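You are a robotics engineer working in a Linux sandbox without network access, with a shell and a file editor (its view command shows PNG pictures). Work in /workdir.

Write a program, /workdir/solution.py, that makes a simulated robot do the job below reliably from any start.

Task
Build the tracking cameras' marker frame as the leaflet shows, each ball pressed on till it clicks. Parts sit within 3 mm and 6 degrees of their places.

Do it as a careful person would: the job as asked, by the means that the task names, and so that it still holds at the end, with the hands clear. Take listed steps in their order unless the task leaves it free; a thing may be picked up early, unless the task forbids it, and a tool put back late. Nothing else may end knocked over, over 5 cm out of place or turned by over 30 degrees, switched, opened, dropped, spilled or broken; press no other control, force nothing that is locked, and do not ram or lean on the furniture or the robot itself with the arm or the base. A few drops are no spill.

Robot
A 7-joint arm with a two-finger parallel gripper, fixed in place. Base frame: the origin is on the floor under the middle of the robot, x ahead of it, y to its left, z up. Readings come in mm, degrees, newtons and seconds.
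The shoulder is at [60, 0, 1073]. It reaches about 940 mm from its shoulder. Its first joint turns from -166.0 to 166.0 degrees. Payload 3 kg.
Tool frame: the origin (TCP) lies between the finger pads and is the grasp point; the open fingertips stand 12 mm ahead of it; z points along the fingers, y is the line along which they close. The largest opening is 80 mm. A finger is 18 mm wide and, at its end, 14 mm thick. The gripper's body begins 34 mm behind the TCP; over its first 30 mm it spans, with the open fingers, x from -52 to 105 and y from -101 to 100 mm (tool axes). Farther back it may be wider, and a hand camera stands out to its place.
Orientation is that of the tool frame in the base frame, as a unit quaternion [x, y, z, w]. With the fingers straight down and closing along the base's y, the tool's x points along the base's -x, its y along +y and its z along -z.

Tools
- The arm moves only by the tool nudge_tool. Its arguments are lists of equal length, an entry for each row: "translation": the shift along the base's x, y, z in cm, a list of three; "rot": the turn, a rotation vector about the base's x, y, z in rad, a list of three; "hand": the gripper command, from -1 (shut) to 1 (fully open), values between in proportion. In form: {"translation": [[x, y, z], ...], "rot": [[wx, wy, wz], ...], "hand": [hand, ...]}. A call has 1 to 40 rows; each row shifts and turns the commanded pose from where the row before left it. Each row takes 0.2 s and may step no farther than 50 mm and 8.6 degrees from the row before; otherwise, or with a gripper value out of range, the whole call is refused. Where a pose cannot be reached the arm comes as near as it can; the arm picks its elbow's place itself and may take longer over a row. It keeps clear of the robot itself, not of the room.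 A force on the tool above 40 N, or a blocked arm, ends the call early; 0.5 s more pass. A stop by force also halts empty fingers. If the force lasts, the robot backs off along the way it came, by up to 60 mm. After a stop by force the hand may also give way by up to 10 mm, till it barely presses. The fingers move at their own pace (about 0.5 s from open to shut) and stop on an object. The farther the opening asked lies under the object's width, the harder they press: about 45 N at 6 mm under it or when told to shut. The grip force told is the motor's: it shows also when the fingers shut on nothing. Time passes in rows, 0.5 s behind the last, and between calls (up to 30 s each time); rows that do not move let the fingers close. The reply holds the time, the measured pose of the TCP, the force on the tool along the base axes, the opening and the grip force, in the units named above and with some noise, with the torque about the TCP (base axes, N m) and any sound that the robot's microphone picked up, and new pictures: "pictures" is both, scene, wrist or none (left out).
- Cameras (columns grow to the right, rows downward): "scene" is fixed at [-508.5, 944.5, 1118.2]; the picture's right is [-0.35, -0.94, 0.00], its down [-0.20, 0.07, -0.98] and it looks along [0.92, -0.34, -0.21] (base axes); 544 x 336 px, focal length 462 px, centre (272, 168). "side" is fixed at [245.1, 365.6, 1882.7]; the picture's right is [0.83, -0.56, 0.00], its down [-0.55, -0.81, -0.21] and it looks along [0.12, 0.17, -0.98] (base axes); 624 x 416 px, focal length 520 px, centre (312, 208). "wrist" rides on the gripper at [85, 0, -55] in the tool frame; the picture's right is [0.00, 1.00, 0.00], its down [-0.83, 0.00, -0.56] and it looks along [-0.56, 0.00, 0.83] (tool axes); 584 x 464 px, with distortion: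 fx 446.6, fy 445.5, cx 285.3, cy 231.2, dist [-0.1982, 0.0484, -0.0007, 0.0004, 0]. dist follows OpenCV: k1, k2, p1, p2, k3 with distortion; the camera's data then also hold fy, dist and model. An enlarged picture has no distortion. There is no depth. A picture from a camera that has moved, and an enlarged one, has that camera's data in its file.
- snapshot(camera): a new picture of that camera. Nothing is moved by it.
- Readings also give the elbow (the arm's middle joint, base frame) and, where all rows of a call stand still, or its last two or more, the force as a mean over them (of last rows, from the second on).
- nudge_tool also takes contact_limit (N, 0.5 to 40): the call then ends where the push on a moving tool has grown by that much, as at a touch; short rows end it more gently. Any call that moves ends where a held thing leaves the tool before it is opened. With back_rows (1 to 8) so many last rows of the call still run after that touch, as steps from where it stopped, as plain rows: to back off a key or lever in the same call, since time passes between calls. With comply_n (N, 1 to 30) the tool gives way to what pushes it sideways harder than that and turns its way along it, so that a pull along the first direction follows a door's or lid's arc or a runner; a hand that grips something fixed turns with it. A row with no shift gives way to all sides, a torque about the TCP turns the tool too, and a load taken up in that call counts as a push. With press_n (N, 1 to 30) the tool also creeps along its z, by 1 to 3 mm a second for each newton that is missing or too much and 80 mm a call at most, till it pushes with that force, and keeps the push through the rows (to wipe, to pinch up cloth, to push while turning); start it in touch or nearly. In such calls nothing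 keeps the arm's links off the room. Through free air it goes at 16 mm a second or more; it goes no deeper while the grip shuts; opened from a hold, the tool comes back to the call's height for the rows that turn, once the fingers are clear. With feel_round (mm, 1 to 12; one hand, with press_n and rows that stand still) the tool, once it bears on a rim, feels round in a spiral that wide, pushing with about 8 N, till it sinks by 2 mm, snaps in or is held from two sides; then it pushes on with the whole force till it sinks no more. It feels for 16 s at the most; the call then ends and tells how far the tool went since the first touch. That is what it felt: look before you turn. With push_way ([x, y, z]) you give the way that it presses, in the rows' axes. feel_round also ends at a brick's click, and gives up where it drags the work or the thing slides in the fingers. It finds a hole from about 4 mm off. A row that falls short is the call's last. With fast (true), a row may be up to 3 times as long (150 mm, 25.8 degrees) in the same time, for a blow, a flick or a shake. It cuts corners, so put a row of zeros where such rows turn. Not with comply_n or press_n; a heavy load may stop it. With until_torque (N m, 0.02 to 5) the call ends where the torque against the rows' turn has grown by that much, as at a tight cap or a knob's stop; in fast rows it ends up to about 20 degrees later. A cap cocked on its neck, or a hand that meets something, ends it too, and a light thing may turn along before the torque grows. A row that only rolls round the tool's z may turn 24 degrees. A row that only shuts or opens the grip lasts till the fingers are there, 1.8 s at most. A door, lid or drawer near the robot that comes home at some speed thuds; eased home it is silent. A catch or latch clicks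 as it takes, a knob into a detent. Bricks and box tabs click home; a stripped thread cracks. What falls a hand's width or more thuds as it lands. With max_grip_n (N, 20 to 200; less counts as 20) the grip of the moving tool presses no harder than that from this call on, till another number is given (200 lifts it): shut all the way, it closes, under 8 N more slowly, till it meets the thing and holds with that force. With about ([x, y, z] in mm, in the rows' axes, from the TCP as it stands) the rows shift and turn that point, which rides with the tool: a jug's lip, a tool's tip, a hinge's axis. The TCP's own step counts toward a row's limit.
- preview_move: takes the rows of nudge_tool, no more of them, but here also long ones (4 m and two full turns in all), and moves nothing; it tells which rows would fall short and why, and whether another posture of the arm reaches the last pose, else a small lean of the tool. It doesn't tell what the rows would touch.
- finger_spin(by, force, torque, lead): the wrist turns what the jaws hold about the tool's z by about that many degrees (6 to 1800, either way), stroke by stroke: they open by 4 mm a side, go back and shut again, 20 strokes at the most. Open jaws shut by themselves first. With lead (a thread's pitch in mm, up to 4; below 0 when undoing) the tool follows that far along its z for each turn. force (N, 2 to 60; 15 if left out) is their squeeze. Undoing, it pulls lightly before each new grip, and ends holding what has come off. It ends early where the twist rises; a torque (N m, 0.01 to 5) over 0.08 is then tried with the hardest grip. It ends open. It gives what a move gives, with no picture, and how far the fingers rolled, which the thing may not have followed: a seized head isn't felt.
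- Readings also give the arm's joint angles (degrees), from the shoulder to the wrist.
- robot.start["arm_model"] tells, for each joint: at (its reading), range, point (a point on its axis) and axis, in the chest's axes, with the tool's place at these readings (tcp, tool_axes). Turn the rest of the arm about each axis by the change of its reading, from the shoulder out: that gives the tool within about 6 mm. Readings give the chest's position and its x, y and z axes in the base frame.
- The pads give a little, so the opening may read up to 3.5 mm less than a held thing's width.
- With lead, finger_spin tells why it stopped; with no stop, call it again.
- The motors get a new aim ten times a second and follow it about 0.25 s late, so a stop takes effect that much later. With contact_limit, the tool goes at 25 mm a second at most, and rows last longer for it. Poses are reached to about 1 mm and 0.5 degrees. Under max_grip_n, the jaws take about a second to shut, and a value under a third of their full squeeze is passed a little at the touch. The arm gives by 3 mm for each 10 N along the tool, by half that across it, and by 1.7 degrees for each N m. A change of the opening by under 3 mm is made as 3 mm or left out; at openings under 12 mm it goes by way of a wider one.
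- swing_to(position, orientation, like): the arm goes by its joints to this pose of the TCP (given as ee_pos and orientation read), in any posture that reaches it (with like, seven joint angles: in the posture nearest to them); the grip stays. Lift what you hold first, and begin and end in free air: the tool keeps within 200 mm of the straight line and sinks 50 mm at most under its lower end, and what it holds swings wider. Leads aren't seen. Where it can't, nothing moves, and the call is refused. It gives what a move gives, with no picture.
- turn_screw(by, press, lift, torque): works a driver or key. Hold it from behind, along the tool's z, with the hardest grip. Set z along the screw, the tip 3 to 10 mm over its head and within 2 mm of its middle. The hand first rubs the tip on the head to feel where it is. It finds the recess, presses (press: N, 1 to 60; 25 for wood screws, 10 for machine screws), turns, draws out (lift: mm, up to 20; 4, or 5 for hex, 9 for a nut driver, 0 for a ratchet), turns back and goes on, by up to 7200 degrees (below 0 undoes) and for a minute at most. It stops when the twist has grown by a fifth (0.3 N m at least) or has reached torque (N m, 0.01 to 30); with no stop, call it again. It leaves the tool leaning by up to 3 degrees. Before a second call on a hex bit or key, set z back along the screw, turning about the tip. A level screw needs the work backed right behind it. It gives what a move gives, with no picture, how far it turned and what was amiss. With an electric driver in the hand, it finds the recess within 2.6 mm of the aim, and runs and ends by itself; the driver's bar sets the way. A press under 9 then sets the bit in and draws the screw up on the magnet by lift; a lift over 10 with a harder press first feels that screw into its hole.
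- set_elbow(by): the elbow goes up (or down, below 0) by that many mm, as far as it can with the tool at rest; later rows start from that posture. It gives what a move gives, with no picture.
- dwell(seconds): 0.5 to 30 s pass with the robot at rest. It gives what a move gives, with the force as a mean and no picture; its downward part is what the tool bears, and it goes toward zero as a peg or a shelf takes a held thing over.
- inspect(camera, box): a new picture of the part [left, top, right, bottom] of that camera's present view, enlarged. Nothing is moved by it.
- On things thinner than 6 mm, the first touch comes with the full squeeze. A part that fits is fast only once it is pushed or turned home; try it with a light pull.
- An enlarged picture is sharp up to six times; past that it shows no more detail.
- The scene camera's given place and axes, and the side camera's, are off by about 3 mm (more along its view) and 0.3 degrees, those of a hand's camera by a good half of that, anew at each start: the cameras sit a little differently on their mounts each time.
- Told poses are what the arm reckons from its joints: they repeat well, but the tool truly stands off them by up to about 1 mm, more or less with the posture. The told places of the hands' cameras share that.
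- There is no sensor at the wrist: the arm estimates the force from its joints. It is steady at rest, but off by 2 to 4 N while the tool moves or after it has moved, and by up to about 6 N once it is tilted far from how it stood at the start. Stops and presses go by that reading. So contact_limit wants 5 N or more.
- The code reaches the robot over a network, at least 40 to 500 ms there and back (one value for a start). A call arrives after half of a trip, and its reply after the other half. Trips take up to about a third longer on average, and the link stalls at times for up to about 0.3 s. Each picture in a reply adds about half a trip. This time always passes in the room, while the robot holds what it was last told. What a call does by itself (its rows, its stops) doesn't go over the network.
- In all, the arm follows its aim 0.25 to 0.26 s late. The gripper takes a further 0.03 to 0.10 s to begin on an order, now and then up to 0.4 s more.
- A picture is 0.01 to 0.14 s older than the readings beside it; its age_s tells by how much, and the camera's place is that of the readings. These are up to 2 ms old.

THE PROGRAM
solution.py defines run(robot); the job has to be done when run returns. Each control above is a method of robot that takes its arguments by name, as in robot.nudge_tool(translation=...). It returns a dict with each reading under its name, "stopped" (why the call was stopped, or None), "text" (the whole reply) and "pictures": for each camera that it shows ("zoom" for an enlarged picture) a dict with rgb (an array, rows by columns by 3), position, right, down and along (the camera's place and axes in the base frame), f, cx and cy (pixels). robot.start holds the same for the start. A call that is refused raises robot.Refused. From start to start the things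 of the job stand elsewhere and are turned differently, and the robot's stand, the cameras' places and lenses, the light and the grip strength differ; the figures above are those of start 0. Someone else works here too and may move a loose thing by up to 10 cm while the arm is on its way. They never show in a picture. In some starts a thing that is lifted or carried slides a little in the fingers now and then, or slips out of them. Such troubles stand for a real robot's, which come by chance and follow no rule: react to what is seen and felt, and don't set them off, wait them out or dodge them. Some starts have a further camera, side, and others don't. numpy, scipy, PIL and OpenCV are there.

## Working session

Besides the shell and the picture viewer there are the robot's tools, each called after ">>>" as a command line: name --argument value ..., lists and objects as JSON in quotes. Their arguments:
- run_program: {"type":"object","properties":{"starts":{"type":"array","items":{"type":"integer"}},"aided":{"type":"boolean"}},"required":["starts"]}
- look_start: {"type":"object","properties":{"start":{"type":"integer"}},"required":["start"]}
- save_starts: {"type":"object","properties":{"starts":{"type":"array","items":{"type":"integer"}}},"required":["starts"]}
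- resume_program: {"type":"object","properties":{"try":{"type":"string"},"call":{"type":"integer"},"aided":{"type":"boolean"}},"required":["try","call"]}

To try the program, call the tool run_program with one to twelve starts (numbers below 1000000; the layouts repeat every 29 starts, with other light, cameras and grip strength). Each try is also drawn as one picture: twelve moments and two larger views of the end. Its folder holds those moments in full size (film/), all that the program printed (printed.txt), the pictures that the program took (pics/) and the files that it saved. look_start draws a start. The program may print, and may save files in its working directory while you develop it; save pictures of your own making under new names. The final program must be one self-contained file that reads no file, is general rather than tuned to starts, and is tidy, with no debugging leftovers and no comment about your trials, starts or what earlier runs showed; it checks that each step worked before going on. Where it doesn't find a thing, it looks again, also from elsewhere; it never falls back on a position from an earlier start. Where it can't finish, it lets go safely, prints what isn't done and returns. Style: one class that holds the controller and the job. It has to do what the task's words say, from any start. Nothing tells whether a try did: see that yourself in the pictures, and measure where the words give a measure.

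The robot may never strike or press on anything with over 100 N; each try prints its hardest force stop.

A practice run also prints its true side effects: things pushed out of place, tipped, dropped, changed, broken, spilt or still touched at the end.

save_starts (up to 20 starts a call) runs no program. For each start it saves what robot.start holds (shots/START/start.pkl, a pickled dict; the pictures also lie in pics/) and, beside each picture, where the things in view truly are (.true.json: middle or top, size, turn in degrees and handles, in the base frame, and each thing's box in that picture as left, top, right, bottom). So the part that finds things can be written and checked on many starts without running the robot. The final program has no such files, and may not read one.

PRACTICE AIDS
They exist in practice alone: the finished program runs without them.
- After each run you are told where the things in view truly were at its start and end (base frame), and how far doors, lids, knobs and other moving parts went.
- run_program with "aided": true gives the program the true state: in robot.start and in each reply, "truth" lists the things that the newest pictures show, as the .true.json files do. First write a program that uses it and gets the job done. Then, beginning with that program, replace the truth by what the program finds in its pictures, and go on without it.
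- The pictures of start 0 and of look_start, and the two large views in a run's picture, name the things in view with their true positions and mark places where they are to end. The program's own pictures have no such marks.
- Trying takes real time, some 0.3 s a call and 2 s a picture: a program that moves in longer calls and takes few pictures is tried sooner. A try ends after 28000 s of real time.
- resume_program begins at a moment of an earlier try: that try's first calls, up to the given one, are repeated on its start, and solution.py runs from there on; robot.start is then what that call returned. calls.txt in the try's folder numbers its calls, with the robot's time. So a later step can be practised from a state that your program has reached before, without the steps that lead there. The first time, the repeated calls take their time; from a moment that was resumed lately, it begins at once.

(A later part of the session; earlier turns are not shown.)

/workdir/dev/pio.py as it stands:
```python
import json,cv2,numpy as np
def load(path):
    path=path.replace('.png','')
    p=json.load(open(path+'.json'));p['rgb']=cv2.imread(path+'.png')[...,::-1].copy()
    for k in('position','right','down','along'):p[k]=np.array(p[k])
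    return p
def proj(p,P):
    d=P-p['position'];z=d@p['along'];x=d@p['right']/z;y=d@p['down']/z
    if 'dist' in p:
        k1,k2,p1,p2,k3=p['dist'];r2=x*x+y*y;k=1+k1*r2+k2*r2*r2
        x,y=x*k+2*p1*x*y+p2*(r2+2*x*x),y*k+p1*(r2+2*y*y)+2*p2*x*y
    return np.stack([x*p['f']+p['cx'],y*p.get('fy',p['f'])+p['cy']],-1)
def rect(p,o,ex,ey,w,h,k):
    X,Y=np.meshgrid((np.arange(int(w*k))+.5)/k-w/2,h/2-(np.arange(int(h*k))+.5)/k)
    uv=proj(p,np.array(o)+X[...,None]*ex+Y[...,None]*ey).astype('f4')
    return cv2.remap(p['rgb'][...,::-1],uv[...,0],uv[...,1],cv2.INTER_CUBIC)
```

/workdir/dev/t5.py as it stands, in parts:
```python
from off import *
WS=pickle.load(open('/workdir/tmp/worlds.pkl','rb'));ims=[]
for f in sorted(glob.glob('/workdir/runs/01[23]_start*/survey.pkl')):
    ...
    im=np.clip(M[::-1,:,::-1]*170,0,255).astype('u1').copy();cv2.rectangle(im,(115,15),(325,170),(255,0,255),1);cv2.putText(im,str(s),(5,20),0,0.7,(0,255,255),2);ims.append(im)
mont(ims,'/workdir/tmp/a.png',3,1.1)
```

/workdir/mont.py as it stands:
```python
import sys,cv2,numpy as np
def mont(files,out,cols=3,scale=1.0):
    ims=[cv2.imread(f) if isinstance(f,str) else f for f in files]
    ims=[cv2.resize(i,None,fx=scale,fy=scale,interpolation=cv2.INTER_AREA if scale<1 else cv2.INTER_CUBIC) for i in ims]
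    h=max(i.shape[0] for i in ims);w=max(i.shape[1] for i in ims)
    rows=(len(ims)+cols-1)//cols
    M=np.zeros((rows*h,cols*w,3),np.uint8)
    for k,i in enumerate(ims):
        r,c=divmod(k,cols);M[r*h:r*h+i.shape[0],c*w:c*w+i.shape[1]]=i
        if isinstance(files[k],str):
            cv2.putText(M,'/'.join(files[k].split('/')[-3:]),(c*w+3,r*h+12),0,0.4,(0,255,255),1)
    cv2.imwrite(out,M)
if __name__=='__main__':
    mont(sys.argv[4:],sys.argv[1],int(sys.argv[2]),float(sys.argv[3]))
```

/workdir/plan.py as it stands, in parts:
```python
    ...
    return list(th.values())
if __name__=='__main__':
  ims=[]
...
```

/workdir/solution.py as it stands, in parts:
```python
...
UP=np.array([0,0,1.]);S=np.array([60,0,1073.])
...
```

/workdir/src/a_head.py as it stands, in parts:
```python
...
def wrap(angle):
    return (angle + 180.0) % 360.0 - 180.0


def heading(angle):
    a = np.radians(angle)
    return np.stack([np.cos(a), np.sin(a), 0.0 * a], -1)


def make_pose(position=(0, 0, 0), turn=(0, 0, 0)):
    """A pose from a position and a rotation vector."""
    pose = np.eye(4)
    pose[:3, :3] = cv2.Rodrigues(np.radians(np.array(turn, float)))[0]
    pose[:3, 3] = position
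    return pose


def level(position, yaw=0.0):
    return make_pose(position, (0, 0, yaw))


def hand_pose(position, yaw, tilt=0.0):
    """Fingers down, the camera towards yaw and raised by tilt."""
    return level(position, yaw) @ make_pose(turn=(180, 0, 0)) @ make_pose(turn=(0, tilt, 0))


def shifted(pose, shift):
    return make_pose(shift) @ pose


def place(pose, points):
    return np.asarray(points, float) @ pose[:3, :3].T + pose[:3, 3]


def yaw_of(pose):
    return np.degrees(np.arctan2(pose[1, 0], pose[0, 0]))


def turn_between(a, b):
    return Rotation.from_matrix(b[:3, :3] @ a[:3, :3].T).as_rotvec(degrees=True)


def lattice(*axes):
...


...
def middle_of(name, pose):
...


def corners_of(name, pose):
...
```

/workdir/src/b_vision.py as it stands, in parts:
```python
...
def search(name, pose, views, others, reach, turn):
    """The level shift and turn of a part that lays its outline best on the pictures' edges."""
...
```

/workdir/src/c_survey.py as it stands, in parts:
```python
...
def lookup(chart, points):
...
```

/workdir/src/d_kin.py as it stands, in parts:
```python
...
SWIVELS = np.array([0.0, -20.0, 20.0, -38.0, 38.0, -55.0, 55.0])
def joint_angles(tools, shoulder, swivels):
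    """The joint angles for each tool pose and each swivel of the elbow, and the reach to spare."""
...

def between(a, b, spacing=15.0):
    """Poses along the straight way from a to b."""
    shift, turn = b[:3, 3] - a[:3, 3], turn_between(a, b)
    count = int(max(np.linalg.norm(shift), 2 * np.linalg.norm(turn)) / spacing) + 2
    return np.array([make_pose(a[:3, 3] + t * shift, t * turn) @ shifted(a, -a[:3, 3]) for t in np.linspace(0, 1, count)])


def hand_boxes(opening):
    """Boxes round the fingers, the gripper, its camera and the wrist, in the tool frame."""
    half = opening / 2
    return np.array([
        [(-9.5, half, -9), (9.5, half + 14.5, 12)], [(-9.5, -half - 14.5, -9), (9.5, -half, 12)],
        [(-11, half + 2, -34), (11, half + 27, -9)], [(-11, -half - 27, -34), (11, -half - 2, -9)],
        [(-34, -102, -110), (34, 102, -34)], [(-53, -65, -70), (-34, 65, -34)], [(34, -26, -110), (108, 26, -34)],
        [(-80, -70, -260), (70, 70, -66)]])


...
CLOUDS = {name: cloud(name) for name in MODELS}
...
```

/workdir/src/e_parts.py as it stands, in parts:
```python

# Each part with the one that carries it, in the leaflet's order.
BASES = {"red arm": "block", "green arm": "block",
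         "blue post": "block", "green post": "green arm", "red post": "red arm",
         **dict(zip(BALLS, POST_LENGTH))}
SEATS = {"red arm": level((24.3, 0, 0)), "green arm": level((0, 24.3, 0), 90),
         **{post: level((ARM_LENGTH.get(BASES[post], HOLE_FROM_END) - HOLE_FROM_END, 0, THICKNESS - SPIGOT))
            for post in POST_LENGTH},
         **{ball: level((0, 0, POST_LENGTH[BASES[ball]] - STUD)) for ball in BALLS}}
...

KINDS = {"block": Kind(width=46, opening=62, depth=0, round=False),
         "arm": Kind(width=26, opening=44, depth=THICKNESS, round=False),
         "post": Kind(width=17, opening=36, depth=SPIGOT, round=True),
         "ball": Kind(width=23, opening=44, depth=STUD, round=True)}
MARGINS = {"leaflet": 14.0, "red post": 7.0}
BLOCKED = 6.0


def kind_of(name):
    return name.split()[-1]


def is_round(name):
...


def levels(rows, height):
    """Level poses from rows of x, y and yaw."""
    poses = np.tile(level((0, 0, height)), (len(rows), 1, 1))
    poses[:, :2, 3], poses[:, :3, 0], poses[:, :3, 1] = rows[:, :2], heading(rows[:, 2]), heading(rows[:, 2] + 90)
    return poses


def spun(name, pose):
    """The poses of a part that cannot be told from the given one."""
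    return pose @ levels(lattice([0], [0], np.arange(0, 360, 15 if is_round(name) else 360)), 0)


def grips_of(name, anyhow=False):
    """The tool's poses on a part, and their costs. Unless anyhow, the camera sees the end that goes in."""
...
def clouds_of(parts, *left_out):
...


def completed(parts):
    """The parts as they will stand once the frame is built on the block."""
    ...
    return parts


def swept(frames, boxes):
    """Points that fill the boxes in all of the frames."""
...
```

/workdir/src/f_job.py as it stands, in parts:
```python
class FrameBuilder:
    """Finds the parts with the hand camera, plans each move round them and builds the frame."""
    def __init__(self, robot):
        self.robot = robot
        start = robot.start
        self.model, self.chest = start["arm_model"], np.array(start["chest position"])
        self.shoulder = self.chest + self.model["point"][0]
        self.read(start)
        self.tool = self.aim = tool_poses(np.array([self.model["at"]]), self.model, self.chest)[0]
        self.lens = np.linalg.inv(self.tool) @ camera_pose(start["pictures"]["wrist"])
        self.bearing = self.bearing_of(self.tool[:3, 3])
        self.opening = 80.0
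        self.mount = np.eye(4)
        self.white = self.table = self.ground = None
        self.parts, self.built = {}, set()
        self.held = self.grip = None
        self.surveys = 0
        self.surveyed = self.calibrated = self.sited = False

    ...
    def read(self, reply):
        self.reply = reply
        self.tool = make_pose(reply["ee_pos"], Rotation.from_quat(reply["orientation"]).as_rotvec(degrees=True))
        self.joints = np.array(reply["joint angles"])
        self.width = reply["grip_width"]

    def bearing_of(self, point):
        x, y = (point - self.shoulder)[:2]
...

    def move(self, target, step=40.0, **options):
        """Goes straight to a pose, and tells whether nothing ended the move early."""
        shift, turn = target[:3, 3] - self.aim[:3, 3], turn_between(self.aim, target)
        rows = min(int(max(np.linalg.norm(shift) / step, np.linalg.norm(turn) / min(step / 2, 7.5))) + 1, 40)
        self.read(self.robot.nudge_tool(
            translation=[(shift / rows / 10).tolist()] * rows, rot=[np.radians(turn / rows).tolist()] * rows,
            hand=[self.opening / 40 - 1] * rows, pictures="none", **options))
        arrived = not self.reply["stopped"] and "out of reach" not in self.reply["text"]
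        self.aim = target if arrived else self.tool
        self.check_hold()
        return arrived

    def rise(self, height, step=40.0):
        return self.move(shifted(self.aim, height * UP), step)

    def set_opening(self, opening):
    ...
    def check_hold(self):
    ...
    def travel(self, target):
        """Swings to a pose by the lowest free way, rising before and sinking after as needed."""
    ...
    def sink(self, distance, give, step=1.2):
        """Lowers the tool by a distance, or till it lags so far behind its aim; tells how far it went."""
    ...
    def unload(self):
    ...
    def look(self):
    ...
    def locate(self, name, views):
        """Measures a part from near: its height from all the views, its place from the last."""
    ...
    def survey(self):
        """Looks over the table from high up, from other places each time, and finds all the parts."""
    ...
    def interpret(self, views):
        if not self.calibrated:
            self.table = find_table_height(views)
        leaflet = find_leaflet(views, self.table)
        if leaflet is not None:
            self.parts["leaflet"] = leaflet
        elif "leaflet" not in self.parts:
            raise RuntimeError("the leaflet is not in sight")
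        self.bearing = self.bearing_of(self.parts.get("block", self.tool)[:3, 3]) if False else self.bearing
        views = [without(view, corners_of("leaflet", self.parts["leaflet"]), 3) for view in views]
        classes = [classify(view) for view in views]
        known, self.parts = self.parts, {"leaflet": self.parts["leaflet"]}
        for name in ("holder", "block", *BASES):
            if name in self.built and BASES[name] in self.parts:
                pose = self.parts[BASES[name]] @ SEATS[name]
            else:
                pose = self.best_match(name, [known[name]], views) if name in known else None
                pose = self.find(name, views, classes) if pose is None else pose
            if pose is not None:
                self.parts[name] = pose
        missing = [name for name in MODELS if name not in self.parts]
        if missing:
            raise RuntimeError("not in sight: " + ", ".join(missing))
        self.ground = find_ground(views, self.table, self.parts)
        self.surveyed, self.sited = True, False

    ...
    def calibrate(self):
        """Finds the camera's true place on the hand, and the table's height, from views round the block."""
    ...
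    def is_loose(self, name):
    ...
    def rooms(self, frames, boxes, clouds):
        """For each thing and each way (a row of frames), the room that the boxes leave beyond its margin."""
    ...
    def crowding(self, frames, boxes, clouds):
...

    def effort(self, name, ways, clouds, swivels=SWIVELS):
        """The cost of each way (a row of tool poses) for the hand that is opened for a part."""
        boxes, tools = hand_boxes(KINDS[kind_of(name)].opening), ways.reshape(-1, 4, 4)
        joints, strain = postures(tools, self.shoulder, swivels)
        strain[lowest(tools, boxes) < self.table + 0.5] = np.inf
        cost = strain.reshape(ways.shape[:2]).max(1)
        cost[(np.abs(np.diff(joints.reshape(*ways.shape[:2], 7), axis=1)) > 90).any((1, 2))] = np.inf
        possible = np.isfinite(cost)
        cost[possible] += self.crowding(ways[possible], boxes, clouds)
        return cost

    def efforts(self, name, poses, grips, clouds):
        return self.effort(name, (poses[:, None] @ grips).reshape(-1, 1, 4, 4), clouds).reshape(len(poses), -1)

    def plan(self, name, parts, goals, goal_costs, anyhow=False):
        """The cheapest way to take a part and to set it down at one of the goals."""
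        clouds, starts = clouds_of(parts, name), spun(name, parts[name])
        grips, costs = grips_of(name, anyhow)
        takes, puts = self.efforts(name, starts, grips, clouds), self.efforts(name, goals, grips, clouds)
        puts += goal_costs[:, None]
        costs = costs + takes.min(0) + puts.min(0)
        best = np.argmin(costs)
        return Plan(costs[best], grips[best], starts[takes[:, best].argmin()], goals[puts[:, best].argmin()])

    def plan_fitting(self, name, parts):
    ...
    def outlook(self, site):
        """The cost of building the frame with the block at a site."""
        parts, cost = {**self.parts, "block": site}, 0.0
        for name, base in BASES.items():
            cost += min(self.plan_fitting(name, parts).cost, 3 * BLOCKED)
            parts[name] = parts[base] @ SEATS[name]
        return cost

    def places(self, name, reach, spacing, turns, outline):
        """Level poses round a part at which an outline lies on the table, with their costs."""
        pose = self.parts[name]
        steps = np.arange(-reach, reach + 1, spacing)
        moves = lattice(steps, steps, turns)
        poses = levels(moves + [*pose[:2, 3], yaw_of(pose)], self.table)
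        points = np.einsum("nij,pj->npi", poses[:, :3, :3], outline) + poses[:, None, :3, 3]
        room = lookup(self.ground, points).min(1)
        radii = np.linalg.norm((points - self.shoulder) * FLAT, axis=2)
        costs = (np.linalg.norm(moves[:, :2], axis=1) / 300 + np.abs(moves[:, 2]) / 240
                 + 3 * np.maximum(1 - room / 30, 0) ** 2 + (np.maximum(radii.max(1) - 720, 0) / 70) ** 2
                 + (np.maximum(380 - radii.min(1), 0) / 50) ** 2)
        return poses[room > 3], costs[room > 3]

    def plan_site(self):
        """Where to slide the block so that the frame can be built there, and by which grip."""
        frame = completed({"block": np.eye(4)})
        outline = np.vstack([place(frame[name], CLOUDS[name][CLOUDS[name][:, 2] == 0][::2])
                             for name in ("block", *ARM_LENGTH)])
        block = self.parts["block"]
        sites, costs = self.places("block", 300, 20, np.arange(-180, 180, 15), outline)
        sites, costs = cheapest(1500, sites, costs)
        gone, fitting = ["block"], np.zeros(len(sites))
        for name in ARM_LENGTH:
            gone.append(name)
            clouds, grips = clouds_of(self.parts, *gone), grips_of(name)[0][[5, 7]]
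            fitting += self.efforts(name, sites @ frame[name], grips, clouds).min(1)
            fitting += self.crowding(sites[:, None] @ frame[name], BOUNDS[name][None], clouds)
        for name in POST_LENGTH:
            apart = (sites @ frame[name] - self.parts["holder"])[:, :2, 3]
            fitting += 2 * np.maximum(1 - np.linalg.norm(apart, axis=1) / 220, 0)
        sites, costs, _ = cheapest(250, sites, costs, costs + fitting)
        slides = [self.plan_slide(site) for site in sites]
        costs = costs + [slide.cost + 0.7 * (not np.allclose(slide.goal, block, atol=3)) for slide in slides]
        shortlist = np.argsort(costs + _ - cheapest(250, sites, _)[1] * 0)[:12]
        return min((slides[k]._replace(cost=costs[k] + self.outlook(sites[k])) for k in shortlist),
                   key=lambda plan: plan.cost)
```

```bash
cd /workdir; python - <<'E'
s=open('src/f_job.py').read()
s=s[:s.index("    def plan_site(self):")]
s=s.replace('''        self.bearing = self.bearing_of(self.parts.get("block", self.tool)[:3, 3]) if False else self.bearing
''','')
a=s.index("    def move(self");b=s.index("    def rise(")
s=s[:a]+'''    def follow(self, way, **options):
        """Moves through some poses, a row for each, and tells whether nothing ended the move early."""
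        legs = list(zip([self.aim, *way], way))
        self.read(self.robot.nudge_tool(
            translation=[((b - a)[:3, 3] / 10).tolist() for a, b in legs],
            rot=[np.radians(turn_between(a, b)).tolist() for a, b in legs],
            hand=[self.opening / 40 - 1] * len(legs), pictures="none", **options))
        arrived = not self.reply["stopped"] and "out of reach" not in self.reply["text"]
        self.aim = way[-1] if arrived else self.tool
        self.check_hold()
        return arrived

    def move(self, target, step=40.0, **options):
        return self.follow(between(self.aim, target, step), **options)

'''+s[b:]
s=s.replace('''        self.width = reply["grip_width"]
''','''        self.width = reply["grip_width"]
        self.clicked |= "snap" in str(reply.get("heard"))
''').replace('''        self.read(start)
''','''        self.clicked = False
        self.read(start)
''')
s=s.replace("Plan(costs[best], grips[best], starts[takes[:, best].argmin()], goals[puts[:, best].argmin()])","Plan(costs[best], grips[best], np.array([starts[takes[:, best].argmin()], goals[puts[:, best].argmin()]]))")
s=s.replace('''    def effort(self, name, ways, clouds, swivels=SWIVELS):
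        """The cost of each way (a row of tool poses) for the hand that is opened for a part."""
        boxes, tools = hand_boxes(KINDS[kind_of(name)].opening), ways.reshape(-1, 4, 4)''','''    def effort(self, ways, opening, clouds, swivels=SWIVELS):
        """The cost of each way (a row of tool poses) for the arm and the hand."""
        boxes, tools = hand_boxes(opening), ways.reshape(-1, 4, 4)''')
s=s.replace('''        return self.effort(name, (poses[:, None] @ grips).reshape(-1, 1, 4, 4), clouds).reshape(len(poses), -1)''','''        ways = (poses[:, None] @ grips).reshape(-1, 1, 4, 4)
        return self.effort(ways, opening_for(name), clouds).reshape(len(poses), -1)''')
s=s.replace('''            cost += min(self.plan_fitting(name, parts).cost, 3 * BLOCKED)
''','''            step = self.plan_fitting(name, parts).cost
            if np.isinf(step) and name in ARM_LENGTH:
                step = BLOCKED + self.plan_drag(name, parts).cost
            cost += min(step, 4 * BLOCKED)
''')
s=s.replace('''        points = np.einsum("nij,pj->npi", poses[:, :3, :3], outline) + poses[:, None, :3, 3]
''','''        points = place_all(poses, outline)
''')
s=s.replace('''        return poses[room > 3], costs[room > 3]
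''','''        best = np.argsort(np.where(room > 3, costs, np.inf))[:min((room > 3).sum(), 1500)]
        return poses[best], costs[best]
''')
s+='''    def glance(self, sites):
        """A quick guess at the cost of building the frame at each site."""
        frame, gone, costs = completed({"block": np.eye(4)}), ["block"], np.zeros(len(sites))
        for name in ARM_LENGTH:
            gone.append(name)
            clouds = clouds_of(self.parts, *gone)
            costs += self.efforts(name, sites @ frame[name], grips_of(name)[0][[5, 7]], clouds).min(1)
            costs += self.crowding(sites[:, None] @ frame[name], BOUNDS[name][None], clouds)
        for name in POST_LENGTH:
            apart = np.linalg.norm((sites @ frame[name] - self.parts["holder"])[:, :2, 3], axis=1)
            costs += 2 * np.maximum(1 - apart / 220, 0)
        return costs

    def plan_slides(self, sites):
        """For each site, the cheapest way to slide the block there."""
        block, clouds = self.parts["block"], clouds_of(self.parts, "block")
        ways = np.array([slide_way(block, site, 9) for site in sites])
        grips, costs = grips_of("block")
        costs = costs + np.stack([self.effort(ways @ grip, opening_for("block"), clouds, SWIVELS[:1]) for grip in grips], 1)
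        costs += 1 + self.crowding(ways[:, 1:], BOUNDS["block"][None], clouds)[:, None]
        room = lookup(self.ground, place_all(ways[:, 1:], footprint("block")))
        costs += 2 * BLOCKED * (room < 2).mean(2).max(1)[:, None]
        costs[np.abs(sites - block)[:, :2].max((1, 2)) < 1e-3] = 0
        return [Plan(cost.min(), grips[cost.argmin()], way) for cost, way in zip(costs, ways)]

    def plan_site(self):
        """The slide that brings the block to where the frame is built most easily."""
        frame = completed({"block": np.eye(4)})
        outline = np.vstack([place(frame[name], footprint(name)) for name in ("block", *ARM_LENGTH)])
        sites, costs = self.places("block", 300, 20, np.arange(-180, 180, 15), outline)
        glances = self.glance(sites)
        best = np.argsort(costs + glances)[:300]
        slides = [slide._replace(cost=slide.cost + cost) for slide, cost in zip(self.plan_slides(sites[best]), costs[best])]
        shortlist = np.argsort([slide.cost for slide in slides] + glances[best])[:10]
        return min((slides[k]._replace(cost=slides[k].cost + self.outlook(slides[k].way[-1])) for k in shortlist),
                   key=lambda plan: plan.cost)

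    def plan_parking(self, name, needed):
        """How to set a part down on the table, well away from the needed points and from all else."""
        turns = [0] if is_round(name) else np.arange(-180, 180, 20)
        spots, costs = self.places(name, 240, 20, turns, footprint(name))
        clouds = clouds_of(self.parts, name)
        padded = BOUNDS[name] + np.outer((-1, 1), FLAT) * (25 if is_round(name) else 12)
        costs += self.crowding(spots[:, None], padded[None], {**clouds, "needed": needed})
        best = np.argsort(costs)[:60]
        spots, costs = spots[best], costs[best]
        costs += self.efforts(name, spots, grips_of(name)[0], clouds).min(1).clip(0, BLOCKED)
        goals = np.array([spun(name, spot) for spot in spots[np.argsort(costs)[:8]]])
        return self.plan(name, self.parts, goals.reshape(-1, 4, 4), np.repeat(np.sort(costs)[:8], goals.shape[1]), True)

    def plan_drag(self, name, parts):
        """How to draw an arm nearer with the shut fingers on its back."""
        pose, clouds = parts[name], clouds_of(parts, name)
        middle = middle_of(name, pose)
        bearing = self.bearing_of(middle)
        length = np.clip(np.linalg.norm((middle - self.shoulder) * FLAT) - 760, 40, 80)
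        options = lattice((-0.25, 0, 0.25), (-60, -30, 0, 30, 60), (-25, -5, 15), (20, 35))
        grips, ways = [], []
        for station, swerve, turn, tilt in options:
            tool = hand_pose(place(pose, ((0.5 + station) * ARM_LENGTH[name], 0, THICKNESS)), bearing + turn, tilt)
            grips.append(np.linalg.inv(pose) @ tool @ make_pose(-FINGERTIP))
            ways.append(slide_way(pose, shifted(pose, -length * heading(bearing + swerve)), 4))
        grips, ways = np.array(grips), np.array(ways)
        costs = (self.effort(ways @ grips[:, None], 0, clouds) + self.crowding(ways[:, 1:], BOUNDS[name][None], clouds)
                 + 3 * np.abs(options[:, 0]) + (options[:, 1] / 50) ** 2
                 + 2 * BLOCKED * (lookup(self.ground, place_all(ways[:, -1], footprint(name))) < 2).mean(1))
        return Plan(costs.min(), grips[costs.argmin()], ways[costs.argmin()])

    def blockers(self, name, plan):
        clouds = clouds_of(self.parts, name)
        hand = self.rooms((plan.way @ plan.grip)[None], hand_boxes(opening_for(name)), clouds)
        part = self.rooms(plan.way[None, 1:], BOUNDS[name][None], clouds)
        return [other for other in clouds if self.is_loose(other) and min(hand[other], part[other]) < 0]

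    # Handling

    def approach(self, name, plan, opening):
        """Brings the hand over a part and measures the part; gives the view."""
        self.parts[name] = plan.way[0]
        self.set_opening(opening)
        self.travel(shifted(plan.way[0] @ plan.grip, 80 * UP))
        view = self.look()
        self.locate(name, [view])
        return view

    def take(self, name, plan):
        first = self.approach(name, plan, opening_for(name))
        if not self.move(self.parts[name] @ plan.grip, step=8, contact_limit=9):
            raise RuntimeError(f"the fingers did not get down to the {name}")
        self.locate(name, [first, self.look()])
        miss = (self.parts[name] @ plan.grip - self.tool)[:3, 3]
        if np.linalg.norm(miss) > 0.6:
            self.move(shifted(self.aim, miss))
        grip = np.linalg.inv(self.tool) @ self.parts[name]
        self.set_opening(0.0)
        if abs(self.width - KINDS[kind_of(name)].width) > 3.5:
            raise RuntimeError(f"the fingers did not close on the {name}")
        self.held, self.grip = name, grip

    def lift(self):
        if not (self.rise(22, step=5) and self.rise(15)):
            raise RuntimeError(f"the {self.held} did not come up")

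    def release(self):
        name, self.held = self.held, None
        self.parts[name] = self.tool @ self.grip
        self.set_opening(opening_for(name))
        self.rise(20, step=8)
        self.rise(55)

    def measure_grip(self, view):
        """Measures how the held part lies between the fingers."""
        name, others = self.held, self.others(self.held)
        expected = self.tool @ self.grip
        expected = expected if not is_round(name) else expected
        pivot = np.linalg.inv(self.grip)[:3, 3]
        slack = (1, 1, 0, 0.3, 0.1, 0) if is_round(name) else (1, 1, 0, 0, 0, 1)
        pose, support, _ = fit(name, expected, [view], others, slack, 1.5, pivot)
        if support < 0.45 or abs((np.linalg.inv(expected) @ pose)[0, 3]) > 1.2:
            slack = (5, 1, 3, 0.5, 6, 0 if is_round(name) else 1)
            starts = [search(name, expected @ make_pose(pivot, (0, pitch, 0)) @ make_pose(-pivot), [view], others, 8, 0)
                      for pitch in (-8, 0, 8)]
            pose, support, _ = max((fit(name, start, [view], others, slack, 3, pivot) for start in starts),
                                   key=lambda found: found[1])
        if support < 0.3:
            raise RuntimeError(f"the {name} cannot be seen between the fingers")
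        self.parts[name], self.grip = pose, np.linalg.inv(self.tool) @ pose

    def steer(self, goal, turning=False):
        """Moves so that the held part comes to a pose, or only to its place."""
        held = self.tool @ self.grip
        change = goal @ np.linalg.inv(held) if turning else make_pose((goal - held)[:3, 3])
        if not self.move(change @ self.aim, step=15):
            raise RuntimeError(f"the {self.held} was stopped on its way")

    def height_over(self, goal):
        return (self.tool @ self.grip - goal)[2, 3]

    def insert(self, name, plan):
        """Lines the held part up by sight and feels it into its seat, trying beside the aim after a miss."""
        base, depth = BASES[name], KINDS[kind_of(name)].depth
        seat = np.linalg.inv(self.parts[base]) @ plan.way[-1]
        self.travel(shifted(plan.way[-1], (depth + 60) * UP) @ np.linalg.inv(self.grip))
        views = []

        def aim():
            views.append(self.look())
            self.measure_grip(views[-1])
            self.locate(base, views)
            return self.parts[base] @ seat

        for gap in (25, 10):
            self.steer(shifted(aim(), (depth + gap) * UP), turning=True)
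        for offset in OFFSETS:
            goal = aim() @ make_pose((*offset, 0))
            for gap in (8, 6, 4.5, 3, 2):
                self.steer(shifted(goal, (depth + gap) * UP))
            if self.sink(6, give=1.6) > 4.5 and self.press_home(goal):
                self.unload()
                return self.release()
            self.unload()
            self.rise(max(depth + 10 - self.height_over(goal), 0), step=6)
        raise RuntimeError(f"the {name} does not go into the {base}")

    def press_home(self, goal):
        if self.held not in BALLS:
            self.sink(self.height_over(goal) + 3, give=2.5, step=2)
            return self.height_over(goal) < 3
        self.clicked = False
        for _ in range(16):
            if self.clicked or self.reply["contact_force"][2] > 30 or not self.rise(-1.2):
                break
        return self.clicked

    def confirm(self, name):
        """Makes sure by sight that a part that was let go sits in its seat."""
        self.locate(name, [self.look()])
        seat = self.parts[BASES[name]] @ SEATS[name]
        if np.linalg.norm(middle_of(name, self.parts[name]) - middle_of(name, seat)) > 3:
            raise RuntimeError(f"the {name} has not stayed in its seat")
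        self.parts[name] = seat
        self.built.add(name)

    def set_down(self, spot):
        self.travel(shifted(spot, 40 * UP) @ np.linalg.inv(self.grip))
        self.measure_grip(self.look())
        self.steer(shifted(spot, 6 * UP), turning=True)
        self.sink(12, give=1.2)
        self.unload()
        self.release()

    def slide_block(self, plan):
        self.take("block", plan)
        way = slide_way(self.parts["block"], plan.way[-1], 40)
        arrived = self.follow(way @ np.linalg.inv(way[0]) @ self.aim, contact_limit=25)
        self.release()
        self.locate("block", [self.look()])
        miss = corners_of("block", self.parts["block"]) - corners_of("block", way[-1])
        self.sited = arrived and np.abs(miss).max() < 6

    def drag(self, name, plan):
        self.approach(name, plan, 0.0)
        if not self.move(shifted(self.parts[name] @ plan.grip, 5 * UP), step=8, contact_limit=9):
            raise RuntimeError(f"the fingers did not get down to the {name}")
        self.sink(12, give=1.8)
        self.move(shifted(self.aim, (plan.way[-1] - plan.way[0])[:3, 3]), step=4, contact_limit=15)
        self.rise(60)
        self.set_opening(80.0)
        self.parts[name] = shifted(self.parts[name], 0.7 * (plan.way[-1] - plan.way[0])[:3, 3])
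        self.surveyed = False

    # The job

    def needed_for(self, name, plan):
        """Points that a plan, and the frame that is to come, need free."""
        site = plan.way[-1] if name == "block" else self.parts["block"]
        return np.vstack([swept(plan.way @ plan.grip, hand_boxes(opening_for(name))), swept(plan.way, BOUNDS[name][None]),
                          *clouds_of(completed({"block": site})).values()])

    def move_aside(self, name, needed):
        plan = self.plan_parking(name, needed)
        if np.isfinite(plan.cost) and not self.blockers(name, plan):
            self.take(name, plan)
            self.lift()
            return self.set_down(plan.way[-1])
        plan = self.plan_drag(name, self.parts) if name in ARM_LENGTH else plan
        if np.isinf(plan.cost):
            raise RuntimeError(f"the {name} cannot be reached")
        self.drag(name, plan)

    def advance(self, name):
        """Takes the next step towards fitting a part: clearing the way, siting the block, or the fitting."""
        if not (self.sited or self.built):
            name, plan = "block", self.plan_site()
            if np.isinf(plan.cost):
                raise RuntimeError("there is no place for the frame")
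            if np.allclose(plan.way[0], plan.way[-1], atol=1e-3):
                self.sited = True
                return
        else:
            plan = self.plan_fitting(name, self.parts)
        if np.isinf(plan.cost):
            self.move_aside(name, np.vstack([*clouds_of(completed({"block": self.parts["block"]})).values()]))
        elif blockers := self.blockers(name, plan):
            self.move_aside(blockers[0], self.needed_for(name, plan))
        elif name == "block":
            self.slide_block(plan)
        else:
            self.take(name, plan)
            self.lift()
            self.insert(name, plan)
            self.confirm(name)

    def back_off(self):
        """Sets down what the hand holds and lifts the open hand clear."""
        if self.held in BASES:
            self.unload()
            self.lift()
            self.parts[self.held] = self.tool @ self.grip
            self.set_down(self.plan_parking(self.held, self.parts["block"][None, :3, 3]).way[-1])
        elif self.held:
            self.release()
        else:
            self.set_opening(max(self.opening, self.width + 15))
            self.rise(60)

    def left_to_do(self):
        return [name for name in BASES if name not in self.built]

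    def build(self):
        setbacks = 0
        for _ in range(60):
            try:
                if not self.surveyed:
                    self.survey()
                elif not self.calibrated:
                    self.calibrate()
                elif self.left_to_do():
                    self.advance(self.left_to_do()[0])
                else:
                    break
            except RuntimeError as trouble:
                print(f"Setback: {trouble}.")
                self.surveyed, setbacks = False, setbacks + 1
                self.back_off()
                if setbacks > 3:
                    break
        self.rise(100)
        print("Not fitted: " + ", ".join(self.left_to_do()) + "." if self.left_to_do() else "The frame is built.")


def run(robot):
    FrameBuilder(robot).build()
'''
open('src/f_job.py','w').write(s)
s=open('src/e_parts.py').read()
s=s.replace('''BLOCKED = 6.0
''','''BLOCKED = 6.0
FINGERTIP = np.array([-8.0, 0.0, 11.0])

# Where a part is tried beside the aim, one after the other, till it goes in.
OFFSETS = [(0, 0), (0, 0), (0.7, 0), (0.3, 0.5), (0.3, -0.5), (-0.7, 0), (1.4, 0), (0.5, 1.0), (0.5, -1.0),
           (-0.6, 0.7), (-0.6, -0.7), (-1.4, 0), (2.1, 0)]
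''').replace('''def levels(''','''def opening_for(name):
    return KINDS[kind_of(name)].opening


def footprint(name):
    return CLOUDS[name][CLOUDS[name][:, 2] == 0][::2]


def place_all(poses, points):
    return points @ np.swapaxes(poses[..., :3, :3], -1, -2) + poses[..., None, :3, 3]


def levels(''').replace('''def spun(''','''def slide_way(start, goal, count):
    first = np.array([*start[:2, 3], yaw_of(start)])
    change = np.array([*(goal - start)[:2, 3], wrap(yaw_of(goal) - first[2])])
    return levels(np.linspace(first, first + change, count), start[2, 3])


def spun(''').replace('''KINDS = {"block": Kind(width=46, opening=62, depth=0, round=False),
         "arm": Kind(width=26, opening=44, depth=THICKNESS, round=False),
         "post": Kind(width=17, opening=36, depth=SPIGOT, round=True),
         "ball": Kind(width=23, opening=44, depth=STUD, round=True)}''','''KINDS = {"block": Kind(width=46, opening=62, depth=0), "arm": Kind(width=26, opening=44, depth=THICKNESS),
         "post": Kind(width=17, opening=36, depth=SPIGOT), "ball": Kind(width=23, opening=44, depth=STUD)}''').replace('''# Each part with''','''Kind = namedtuple("Kind", "width opening depth")
Plan = namedtuple("Plan", "cost grip way")

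# Each part with''')
open('src/e_parts.py','w').write(s)
s=open('src/d_kin.py').read()
a=s.index("def between");b=s.index("def hand_boxes")
s=s[:a]+'''def between(a, b, step):
    """At most 40 poses that lead straight from a to b."""
    shift, turn = b[:3, 3] - a[:3, 3], turn_between(a, b)
    count = min(int(max(np.linalg.norm(shift) / step, np.linalg.norm(turn) / min(step / 2, 7.5))) + 1, 40)
    return [make_pose(a[:3, 3] + t * shift, t * turn) @ shifted(a, -a[:3, 3]) for t in np.arange(1, count + 1) / count]


'''+s[b:]
open('src/d_kin.py','w').write(s)
E
cat > dev/hook.py <<'E'


import pickle as _pk, time as _tm, traceback as _tb
np.set_printoptions(precision=2, suppress=True, linewidth=200)
_LOG = []
def _rv(P): return Rotation.from_matrix(P[:3, :3]).as_rotvec(degrees=True)
def _hook(name, before=None, after=None):
    inner = getattr(FrameBuilder, name)
    def outer(self, *a, **k):
        t0 = _tm.process_time(); memo = before(self, *a, **k) if before else None
        r = inner(self, *a, **k)
        if after: after(self, r, memo, _tm.process_time() - t0, *a, **k)
        return r
    setattr(FrameBuilder, name, outer)
def _say(self, *a): print(f"[{self.reply.get('time', 0):.0f} p{len(_LOG)}]", *a)
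_fit = fit; _last = {}
def fit(*a, **k):
    r = _fit(*a, **k); _last['support'] = r[1]; _last['n'] = _last.get('n', 0) + 1; return r
_snap = FrameBuilder.snap
def _snap2(self):
    real = self.robot
    class R:
        def snapshot(_, **k):
            r = real.snapshot(**k); _last['truth'] = r.get('truth'); return r
    self.robot = R()
    try: r = _snap(self)
    finally: self.robot = real
    _LOG.append(dict(picture={k: v for k, v in r[0].items() if k != 'rgb'}, tool=r[1], width=r[2], parts=dict(self.parts), held=self.held, grip=self.grip, mount=self.mount, white=self.white, table=self.table, truth=_last['truth'], notes=[], built=set(self.built)))
    return r
FrameBuilder.snap = _snap2
def _loc(self, r, memo, dt, name, views):
    e = np.linalg.inv(memo) @ self.parts[name]; _LOG[-1]['notes'].append(('locate', name, self.parts[name], len(views)))
    _say(self, '   loc', name, len(views), 'd', e[:3, 3], f"{yaw_of(e):.2f} sup {_last['support']:.2f} z {self.parts[name][2, 3] - self.table:.2f}")
_hook('locate', lambda s, n, v: s.parts[n], _loc)
def _gr(self, r, memo, dt, view):
    e = np.linalg.inv(memo[0]) @ self.grip; _LOG[-1]['notes'].append(('grip', self.held, self.parts[self.held], 1))
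    _say(self, '   grip', self.held, 'd', e[:3, 3], _rv(e), f"sup {_last['support']:.2f} tcp", np.linalg.inv(self.grip)[:3, 3], 'LOOSE' * (_last['n'] - memo[1] > 1))
_hook('measure_grip', lambda s, v: (s.grip, _last['n']), _gr)
def _st(self, r, memo, dt, goal, turning=False):
    _last['steer'] = (np.linalg.inv(goal) @ self.tool @ self.grip)
_hook('steer', None, _st)
def _sk(self, r, memo, dt, distance, give, step=1.2):
    e = _last.pop('steer', None)
    _say(self, f'   sink {r:.1f}/{distance:.1f} lag {self.tool[2, 3] - self.aim[2, 3]:.1f}', 'F', self.reply['contact_force'], 'drift', (self.tool - memo)[:2, 3], *(() if e is None else ('from', e[:3, 3], _rv(e))))
_hook('sink', lambda s, *a, **k: s.tool, _sk)
_hook('press_home', None, lambda s, r, m, dt, goal: _say(s, '   home', r, f'over {s.height_over(goal):.1f}', s.reply['contact_force'], s.reply.get('heard')))
def _pl(tag):
    def f(self, r, memo, dt, *a, **k):
        _say(self, tag, a[:1], f'cost {r.cost:.1f} cpu {dt:.1f} grip', r.grip[:3, 3], f'tilt {np.degrees(np.arcsin(r.grip[2, 0])):.0f}', r.way[0][:2, 3], f'{yaw_of(r.way[0]):.0f} ->', r.way[-1][:2, 3], f'{yaw_of(r.way[-1]):.0f}')
    return f
_hook('plan_site', None, _pl('SITE')); _hook('plan_parking', None, _pl('PARK'))
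_hook('approach', lambda s, n, p, o: _pl('TAKE')(s, p, 0, 0, n))
_hook('take', None, lambda s, r, m, dt, n, p: _say(s, '   width', s.width, 'F', s.reply['contact_force'], 'q', s.joints.round().astype(int)))
_hook('drag', lambda s, n, p: _say(s, 'DRAG', n))
def _iv(self, r, memo, dt, views):
    _say(self, f'SURVEY cpu {dt:.1f} table {self.table:.1f}', {n: p[:3, 3].round().astype(int).tolist() for n, p in self.parts.items()})
    _last.setdefault('worlds', []).append((self.table, dict(self.parts), tuple(self.ground), dict(self.robot.start, pictures={'wrist': {k: v for k, v in self.robot.start['pictures']['wrist'].items() if k != 'rgb'}})))
_hook('interpret', None, _iv)
_hook('calibrate', None, lambda s, r, m, dt: _say(s, f"CALIB table {s.table:.2f} sup {_last['support']:.2f} mount", s.mount[:3, 3], _rv(s.mount)))
_hook('swing', None, lambda s, r, m, dt, t, j: (not r or np.abs(s.joints - j).max() > 6) and _say(s, '   swing', r, t[:3, 3], j, s.joints))
_hook('follow', None, lambda s, r, m, dt, w, **k: (not r or s.reply.get('heard') not in (None, 'snap')) and _say(s, '   STOP', s.reply['stopped'], s.reply.get('heard'), s.reply['contact_force'], (s.tool - w[-1])[:3, 3], [l for l in s.reply['text'].split('\n') if 'reach' in l]))
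def run(robot):
    try: FrameBuilder(robot).build()
    except Exception: print(_tb.format_exc())
    _pk.dump(dict(log=_LOG, worlds=_last.get('worlds')), open('log.pkl', 'wb'))
    print('cpu', round(_tm.process_time()))
E
cat > build.sh <<'E'
#!/bin/bash
cd /workdir; cat src/[a-f]_*.py > solution.py
[ "$1" = final ] || cat dev/hook.py >> solution.py
python -m py_compile solution.py && wc -l solution.py
E
chmod +x build.sh; ./build.sh; sed -i 's/\[a-d\]_/[a-f]_/' dev/off.py; cd dev; python t3.py | cut -c1-420 | grep -v "^start" | head -3
```

```text
1417 solution.py
   holder: 2 [0.96 0.89 0.48]; block: 1 [0.98 0.81 0.17]; red arm: 5 [0.9  0.73 0.72]; green arm: 2 [0.87 0.64 0.58]; blue post: 1 [0.74 0.   0.  ]; green post: 1 [0.92 0.   0.  ]; red post: 3 [1. 0. 0.];  11
   holder: -1 [0.95 0.88 0.47]; block: 2 [0.96 0.79 0.2 ]; red arm: 4 [0.59 0.45 0.36]; green arm: 4 [0.97 0.72 0.69]; blue post: 3 [0.85 0.   0.  ]; green post: 8 [0.92 0.25 0.  ]; red post: 3 [1.   0.19 0.  ];  7
   holder: 5 [0.96 0.88 0.48]; block: 2 [0.95 0.78 0.14]; red arm: 1 [0.58 0.5  0.48]; green arm: 3 [0.8  0.58 0.5 ]; blue post: 5 [0.94 0.   0.  ]; green post: 5 [0.87 0.07 0.  ]; red post: 3 [1. 0. 0.];  13
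```

```bash
cd /workdir/dev; cat > mock.py <<'E'
from off import *
import traceback
WS=pickle.load(open('/workdir/tmp/worlds.pkl','rb'))
class Robot:
    class Refused(Exception): pass
class Mock(FrameBuilder):
    def __init__(s,n,seed=None):
        r=Robot();r.start=pickle.load(open(f'/workdir/shots/{n}/start.pkl','rb'));super().__init__(r)
        table,parts,g=WS[n][:3];s.table=774.;s.ground=Chart(*g);s.log=[];s.world0=None
        s.parts={k:shifted(p,(774-table)*UP) for k,p in parts.items()}
        if BALLS[0] not in s.parts:
            H=s.parts['holder']
            if place(np.linalg.inv(H),s.parts['blue post'][:3,3])[1]<0: H=H@level((0,0,0),180)
            for b,x in zip(BALLS,(-55,0,55)): s.parts[b]=H@make_pose((x,-30,22))
        s.calibrated=s.surveyed=True;s.world0=dict(s.parts);s.top=0
    def survey(s): s.surveyed=True;s.sited=False;s.set_opening(80.)
    def follow(s,way,**k):
        for p in way:
            sw=np.arange(-70,71,2.);q,sp=joint_angles(p[None],s.shoulder,sw)
            ok=(sp[0]>0)&(q[0]>JOINT_LOW-[60,5,12,22,12,40,10]).all(1)&(q[0]<JOINT_HIGH+[60,5,12,8,12,12,10]).all(1)
            d=np.where(ok,np.abs(q[0]-s.joints).sum(1),np.inf)
            if d.min()>200: s.log.append(f'SHORT{d.min():.0f}');s.aim=s.tool;return False
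            s.joints=q[0][d.argmin()];s.tool=s.aim=p
        return True
    def swing(s,t,j): s.tool=s.aim=t;s.joints=j;s.top=max(s.top,(t@s.grip)[2,3]-774 if s.held else 0);return True
    def set_opening(s,o): s.opening=o;s.width=o or s.w
    def approach(s,n,p,o): s.w=KINDS[kind_of(n)].width*(o>0);s.log.append(f'{n[:7].replace(" ","")}:{p.cost:.1f}/t{np.degrees(np.arcsin(p.grip[2,0])):.0f}');return super().approach(n,p,o)
    def look(s):
        if s.held: s.parts[s.held]=s.tool@s.grip
    def locate(s,*a): pass
    def measure_grip(s,v): pass
    def sink(s,d,give,step=0): s.rise(-d);return d
    def press_home(s,goal): s.rise(-s.height_over(goal));return True
    def set_down(s,spot): s.log.append('PARK');super().set_down(spot);s.parts={k:level((*p[:2,3],774),yaw_of(p)) if np.linalg.norm((p-spot)[:2,3])<1 else p for k,p in s.parts.items()}
    def drag(s,n,p): s.log.append('DRAG');super().drag(n,p)
    def back_off(s): s.held=None;s.rise(60)
def draw(m,n):
    c=m.world0['block'][:2,3];k=0.42;px=lambda P:np.round(((P[:,:2]-c)*[k,-k]+190)).astype('i4')
    X,Y=np.meshgrid(np.arange(380),np.arange(380));im=np.where((lookup(m.ground,np.dstack([(X-190)/k+c[0],(190-Y)/k+c[1]]))>0)[...,None],235,150).repeat(3,2).astype('u1')
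    col=lambda n:{'red':(0,0,220),'green':(0,160,0),'blue':(220,0,0),'holder':(60,150,210),'block':(50,50,50)}.get(n.split()[0],(120,120,120))
    for W,fill in((m.world0,0),(m.parts,1)):
        for nm,p in W.items():
            h=cv2.convexHull(px(corners_of(nm,p)))
            cv2.fillConvexPoly(im,h,col(nm)) if fill and nm in('block',*BASES) else cv2.polylines(im,[h],True,col(nm),1)
    cv2.circle(im,tuple(map(int,px(m.shoulder[None])[0])),int(800*k),(0,200,200),1);cv2.putText(im,str(n),(5,20),0,0.7,(255,0,255),2);return im
def one(n):
    m=Mock(n);t=time.time()
    import io,contextlib;o=io.StringIO()
    with contextlib.redirect_stdout(o):
        try: m.build()
        except Exception: print(traceback.format_exc())
    print(n,f'{time.time()-t:.0f}s top{m.top:.0f}',' '.join(m.log),o.getvalue().replace('\n',' '),flush=True);return draw(m,n)
if __name__=='__main__':
    from multiprocessing import Pool
    with Pool(2) as P: ims=P.map(one,[int(a) for a in sys.argv[1:]] or sorted(WS),1)
    mont(ims,'/workdir/tmp/a.png',5,0.8)
E
OMP_NUM_THREADS=1 timeout 550 python mock.py 0 1
```

```text
1 13s top181 block:3.6/t0 redarm:0.1/t10 greena:0.3/t10 bluepo:0.1/t10 greenp:0.0/t10 redpos:0.1/t10 firstb:0.5/t10 second:0.5/t10 thirdb:0.7/t10 The frame is built. 
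0 19s top182 block:10.8/t0 redarm:0.8/t10 DRAG greena:0.1/t20 greena:0.2/t10 bluepo:0.1/t10 greenp:0.0/t10 redpos:0.1/t10 firstb:0.5/t10 second:0.5/t10 thirdb:0.8/t10 The frame is built. 
```

```bash
cd /workdir/dev; ls ../src; OMP_NUM_THREADS=1 timeout 550 python mock.py
```

```text
a_head.py
b_vision.py
c_survey.py
d_kin.py
e_parts.py
f_job.py
1 14s top181 block:3.6/t0 redarm:0.1/t10 greena:0.3/t10 bluepo:0.1/t10 greenp:0.0/t10 redpos:0.1/t10 firstb:0.5/t10 second:0.5/t10 thirdb:0.7/t10 The frame is built. 
0 20s top182 block:10.8/t0 redarm:0.8/t10 DRAG greena:0.1/t20 greena:0.2/t10 bluepo:0.1/t10 greenp:0.0/t10 redpos:0.1/t10 firstb:0.5/t10 second:0.5/t10 thirdb:0.8/t10 The frame is built. 
4 18s top181 block:10.5/t0 redarm:0.3/t10 DRAG greena:0.4/t35 greena:1.8/t0 bluepo:0.1/t10 greenp:0.0/t10 redpos:0.1/t10 firstb:0.5/t10 second:0.5/t10 thirdb:0.7/t10 The frame is built. 
6 17s top79 block:23.7/t0 redarm:9.0/t-10 PARK redarm:1.1/t10 DRAG greena:3.2/t35 DRAG greena:2.7/t35 Setback: the green arm cannot be reached. Setback: the green arm cannot be reached. Setback: the green arm cannot be reached. Setback: the green arm cannot be reached. Not fitted: green arm, blue post, green post, red post, first ball, second ball, third ball. 
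10 14s top216 block:3.8/t0 redarm:0.1/t10 greena:0.2/t10 bluepo:0.1/t10 greenp:0.0/t10 redpos:0.1/t10 firstb:0.6/t10 second:0.6/t10 thirdb:0.7/t10 The frame is built. 
13 15s top217 block:4.9/t0 redarm:0.7/t22 greena:0.7/t10 bluepo:0.1/t10 greenp:0.0/t10 redpos:0.1/t10 firstb:0.5/t10 second:0.5/t10 thirdb:0.7/t10 The frame is built. 
14 20s top181 block:12.7/t0 redarm:0.7/t22 DRAG greena:1.9/t35 greena:3.5/t22 bluepo:0.1/t10 greenp:0.0/t10 redpos:0.1/t10 firstb:0.7/t10 second:0.5/t10 thirdb:0.7/t10 The frame is built. 
16 18s top191 block:10.8/t0 redarm:0.4/t22 DRAG greena:0.2/t35 greena:0.6/t10 bluepo:0.1/t10 greenp:0.0/t10 redpos:0.9/t20 firstb:0.6/t10 second:0.5/t10 thirdb:0.7/t10 The frame is built. 
19 12s top192 block:8.7/t0 redarm:0.1/t10 greena:0.9/t10 bluepo:0.1/t10 greenp:0.0/t10 redpos:1.9/t30 firstb:0.5/t10 second:0.5/t10 thirdb:0.7/t10 The frame is built. 
23 17s top192 block:3.9/t0 redarm:0.1/t10 greena:0.4/t10 bluepo:0.1/t10 greenp:0.0/t10 redpos:0.1/t10 firstb:0.5/t10 second:0.5/t10 thirdb:0.7/t10 The frame is built. 
21 33s top181 redpos:0.3/t10 PARK block:4.7/t0 redarm:0.3/t10 greena:0.3/t10 bluepo:0.1/t10 greenp:0.0/t10 redpos:0.1/t10 firstb:0.5/t10 second:0.5/t10 thirdb:0.7/t10 The frame is built. 
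27 15s top181 block:4.9/t0 redarm:0.4/t0 greena:0.2/t10 bluepo:0.1/t10 greenp:0.0/t10 redpos:0.1/t10 firstb:0.5/t10 second:0.5/t10 thirdb:0.7/t10 The frame is built. 
28 18s top180 redarm:0.2/t10 DRAG greena:0.4/t35 greena:1.4/t10 PARK greena:0.7/t10 bluepo:0.1/t10 greenp:0.9/t0 redpos:0.1/t10 firstb:0.5/t10 second:0.9/t10 thirdb:0.7/t10 The frame is built. 
```

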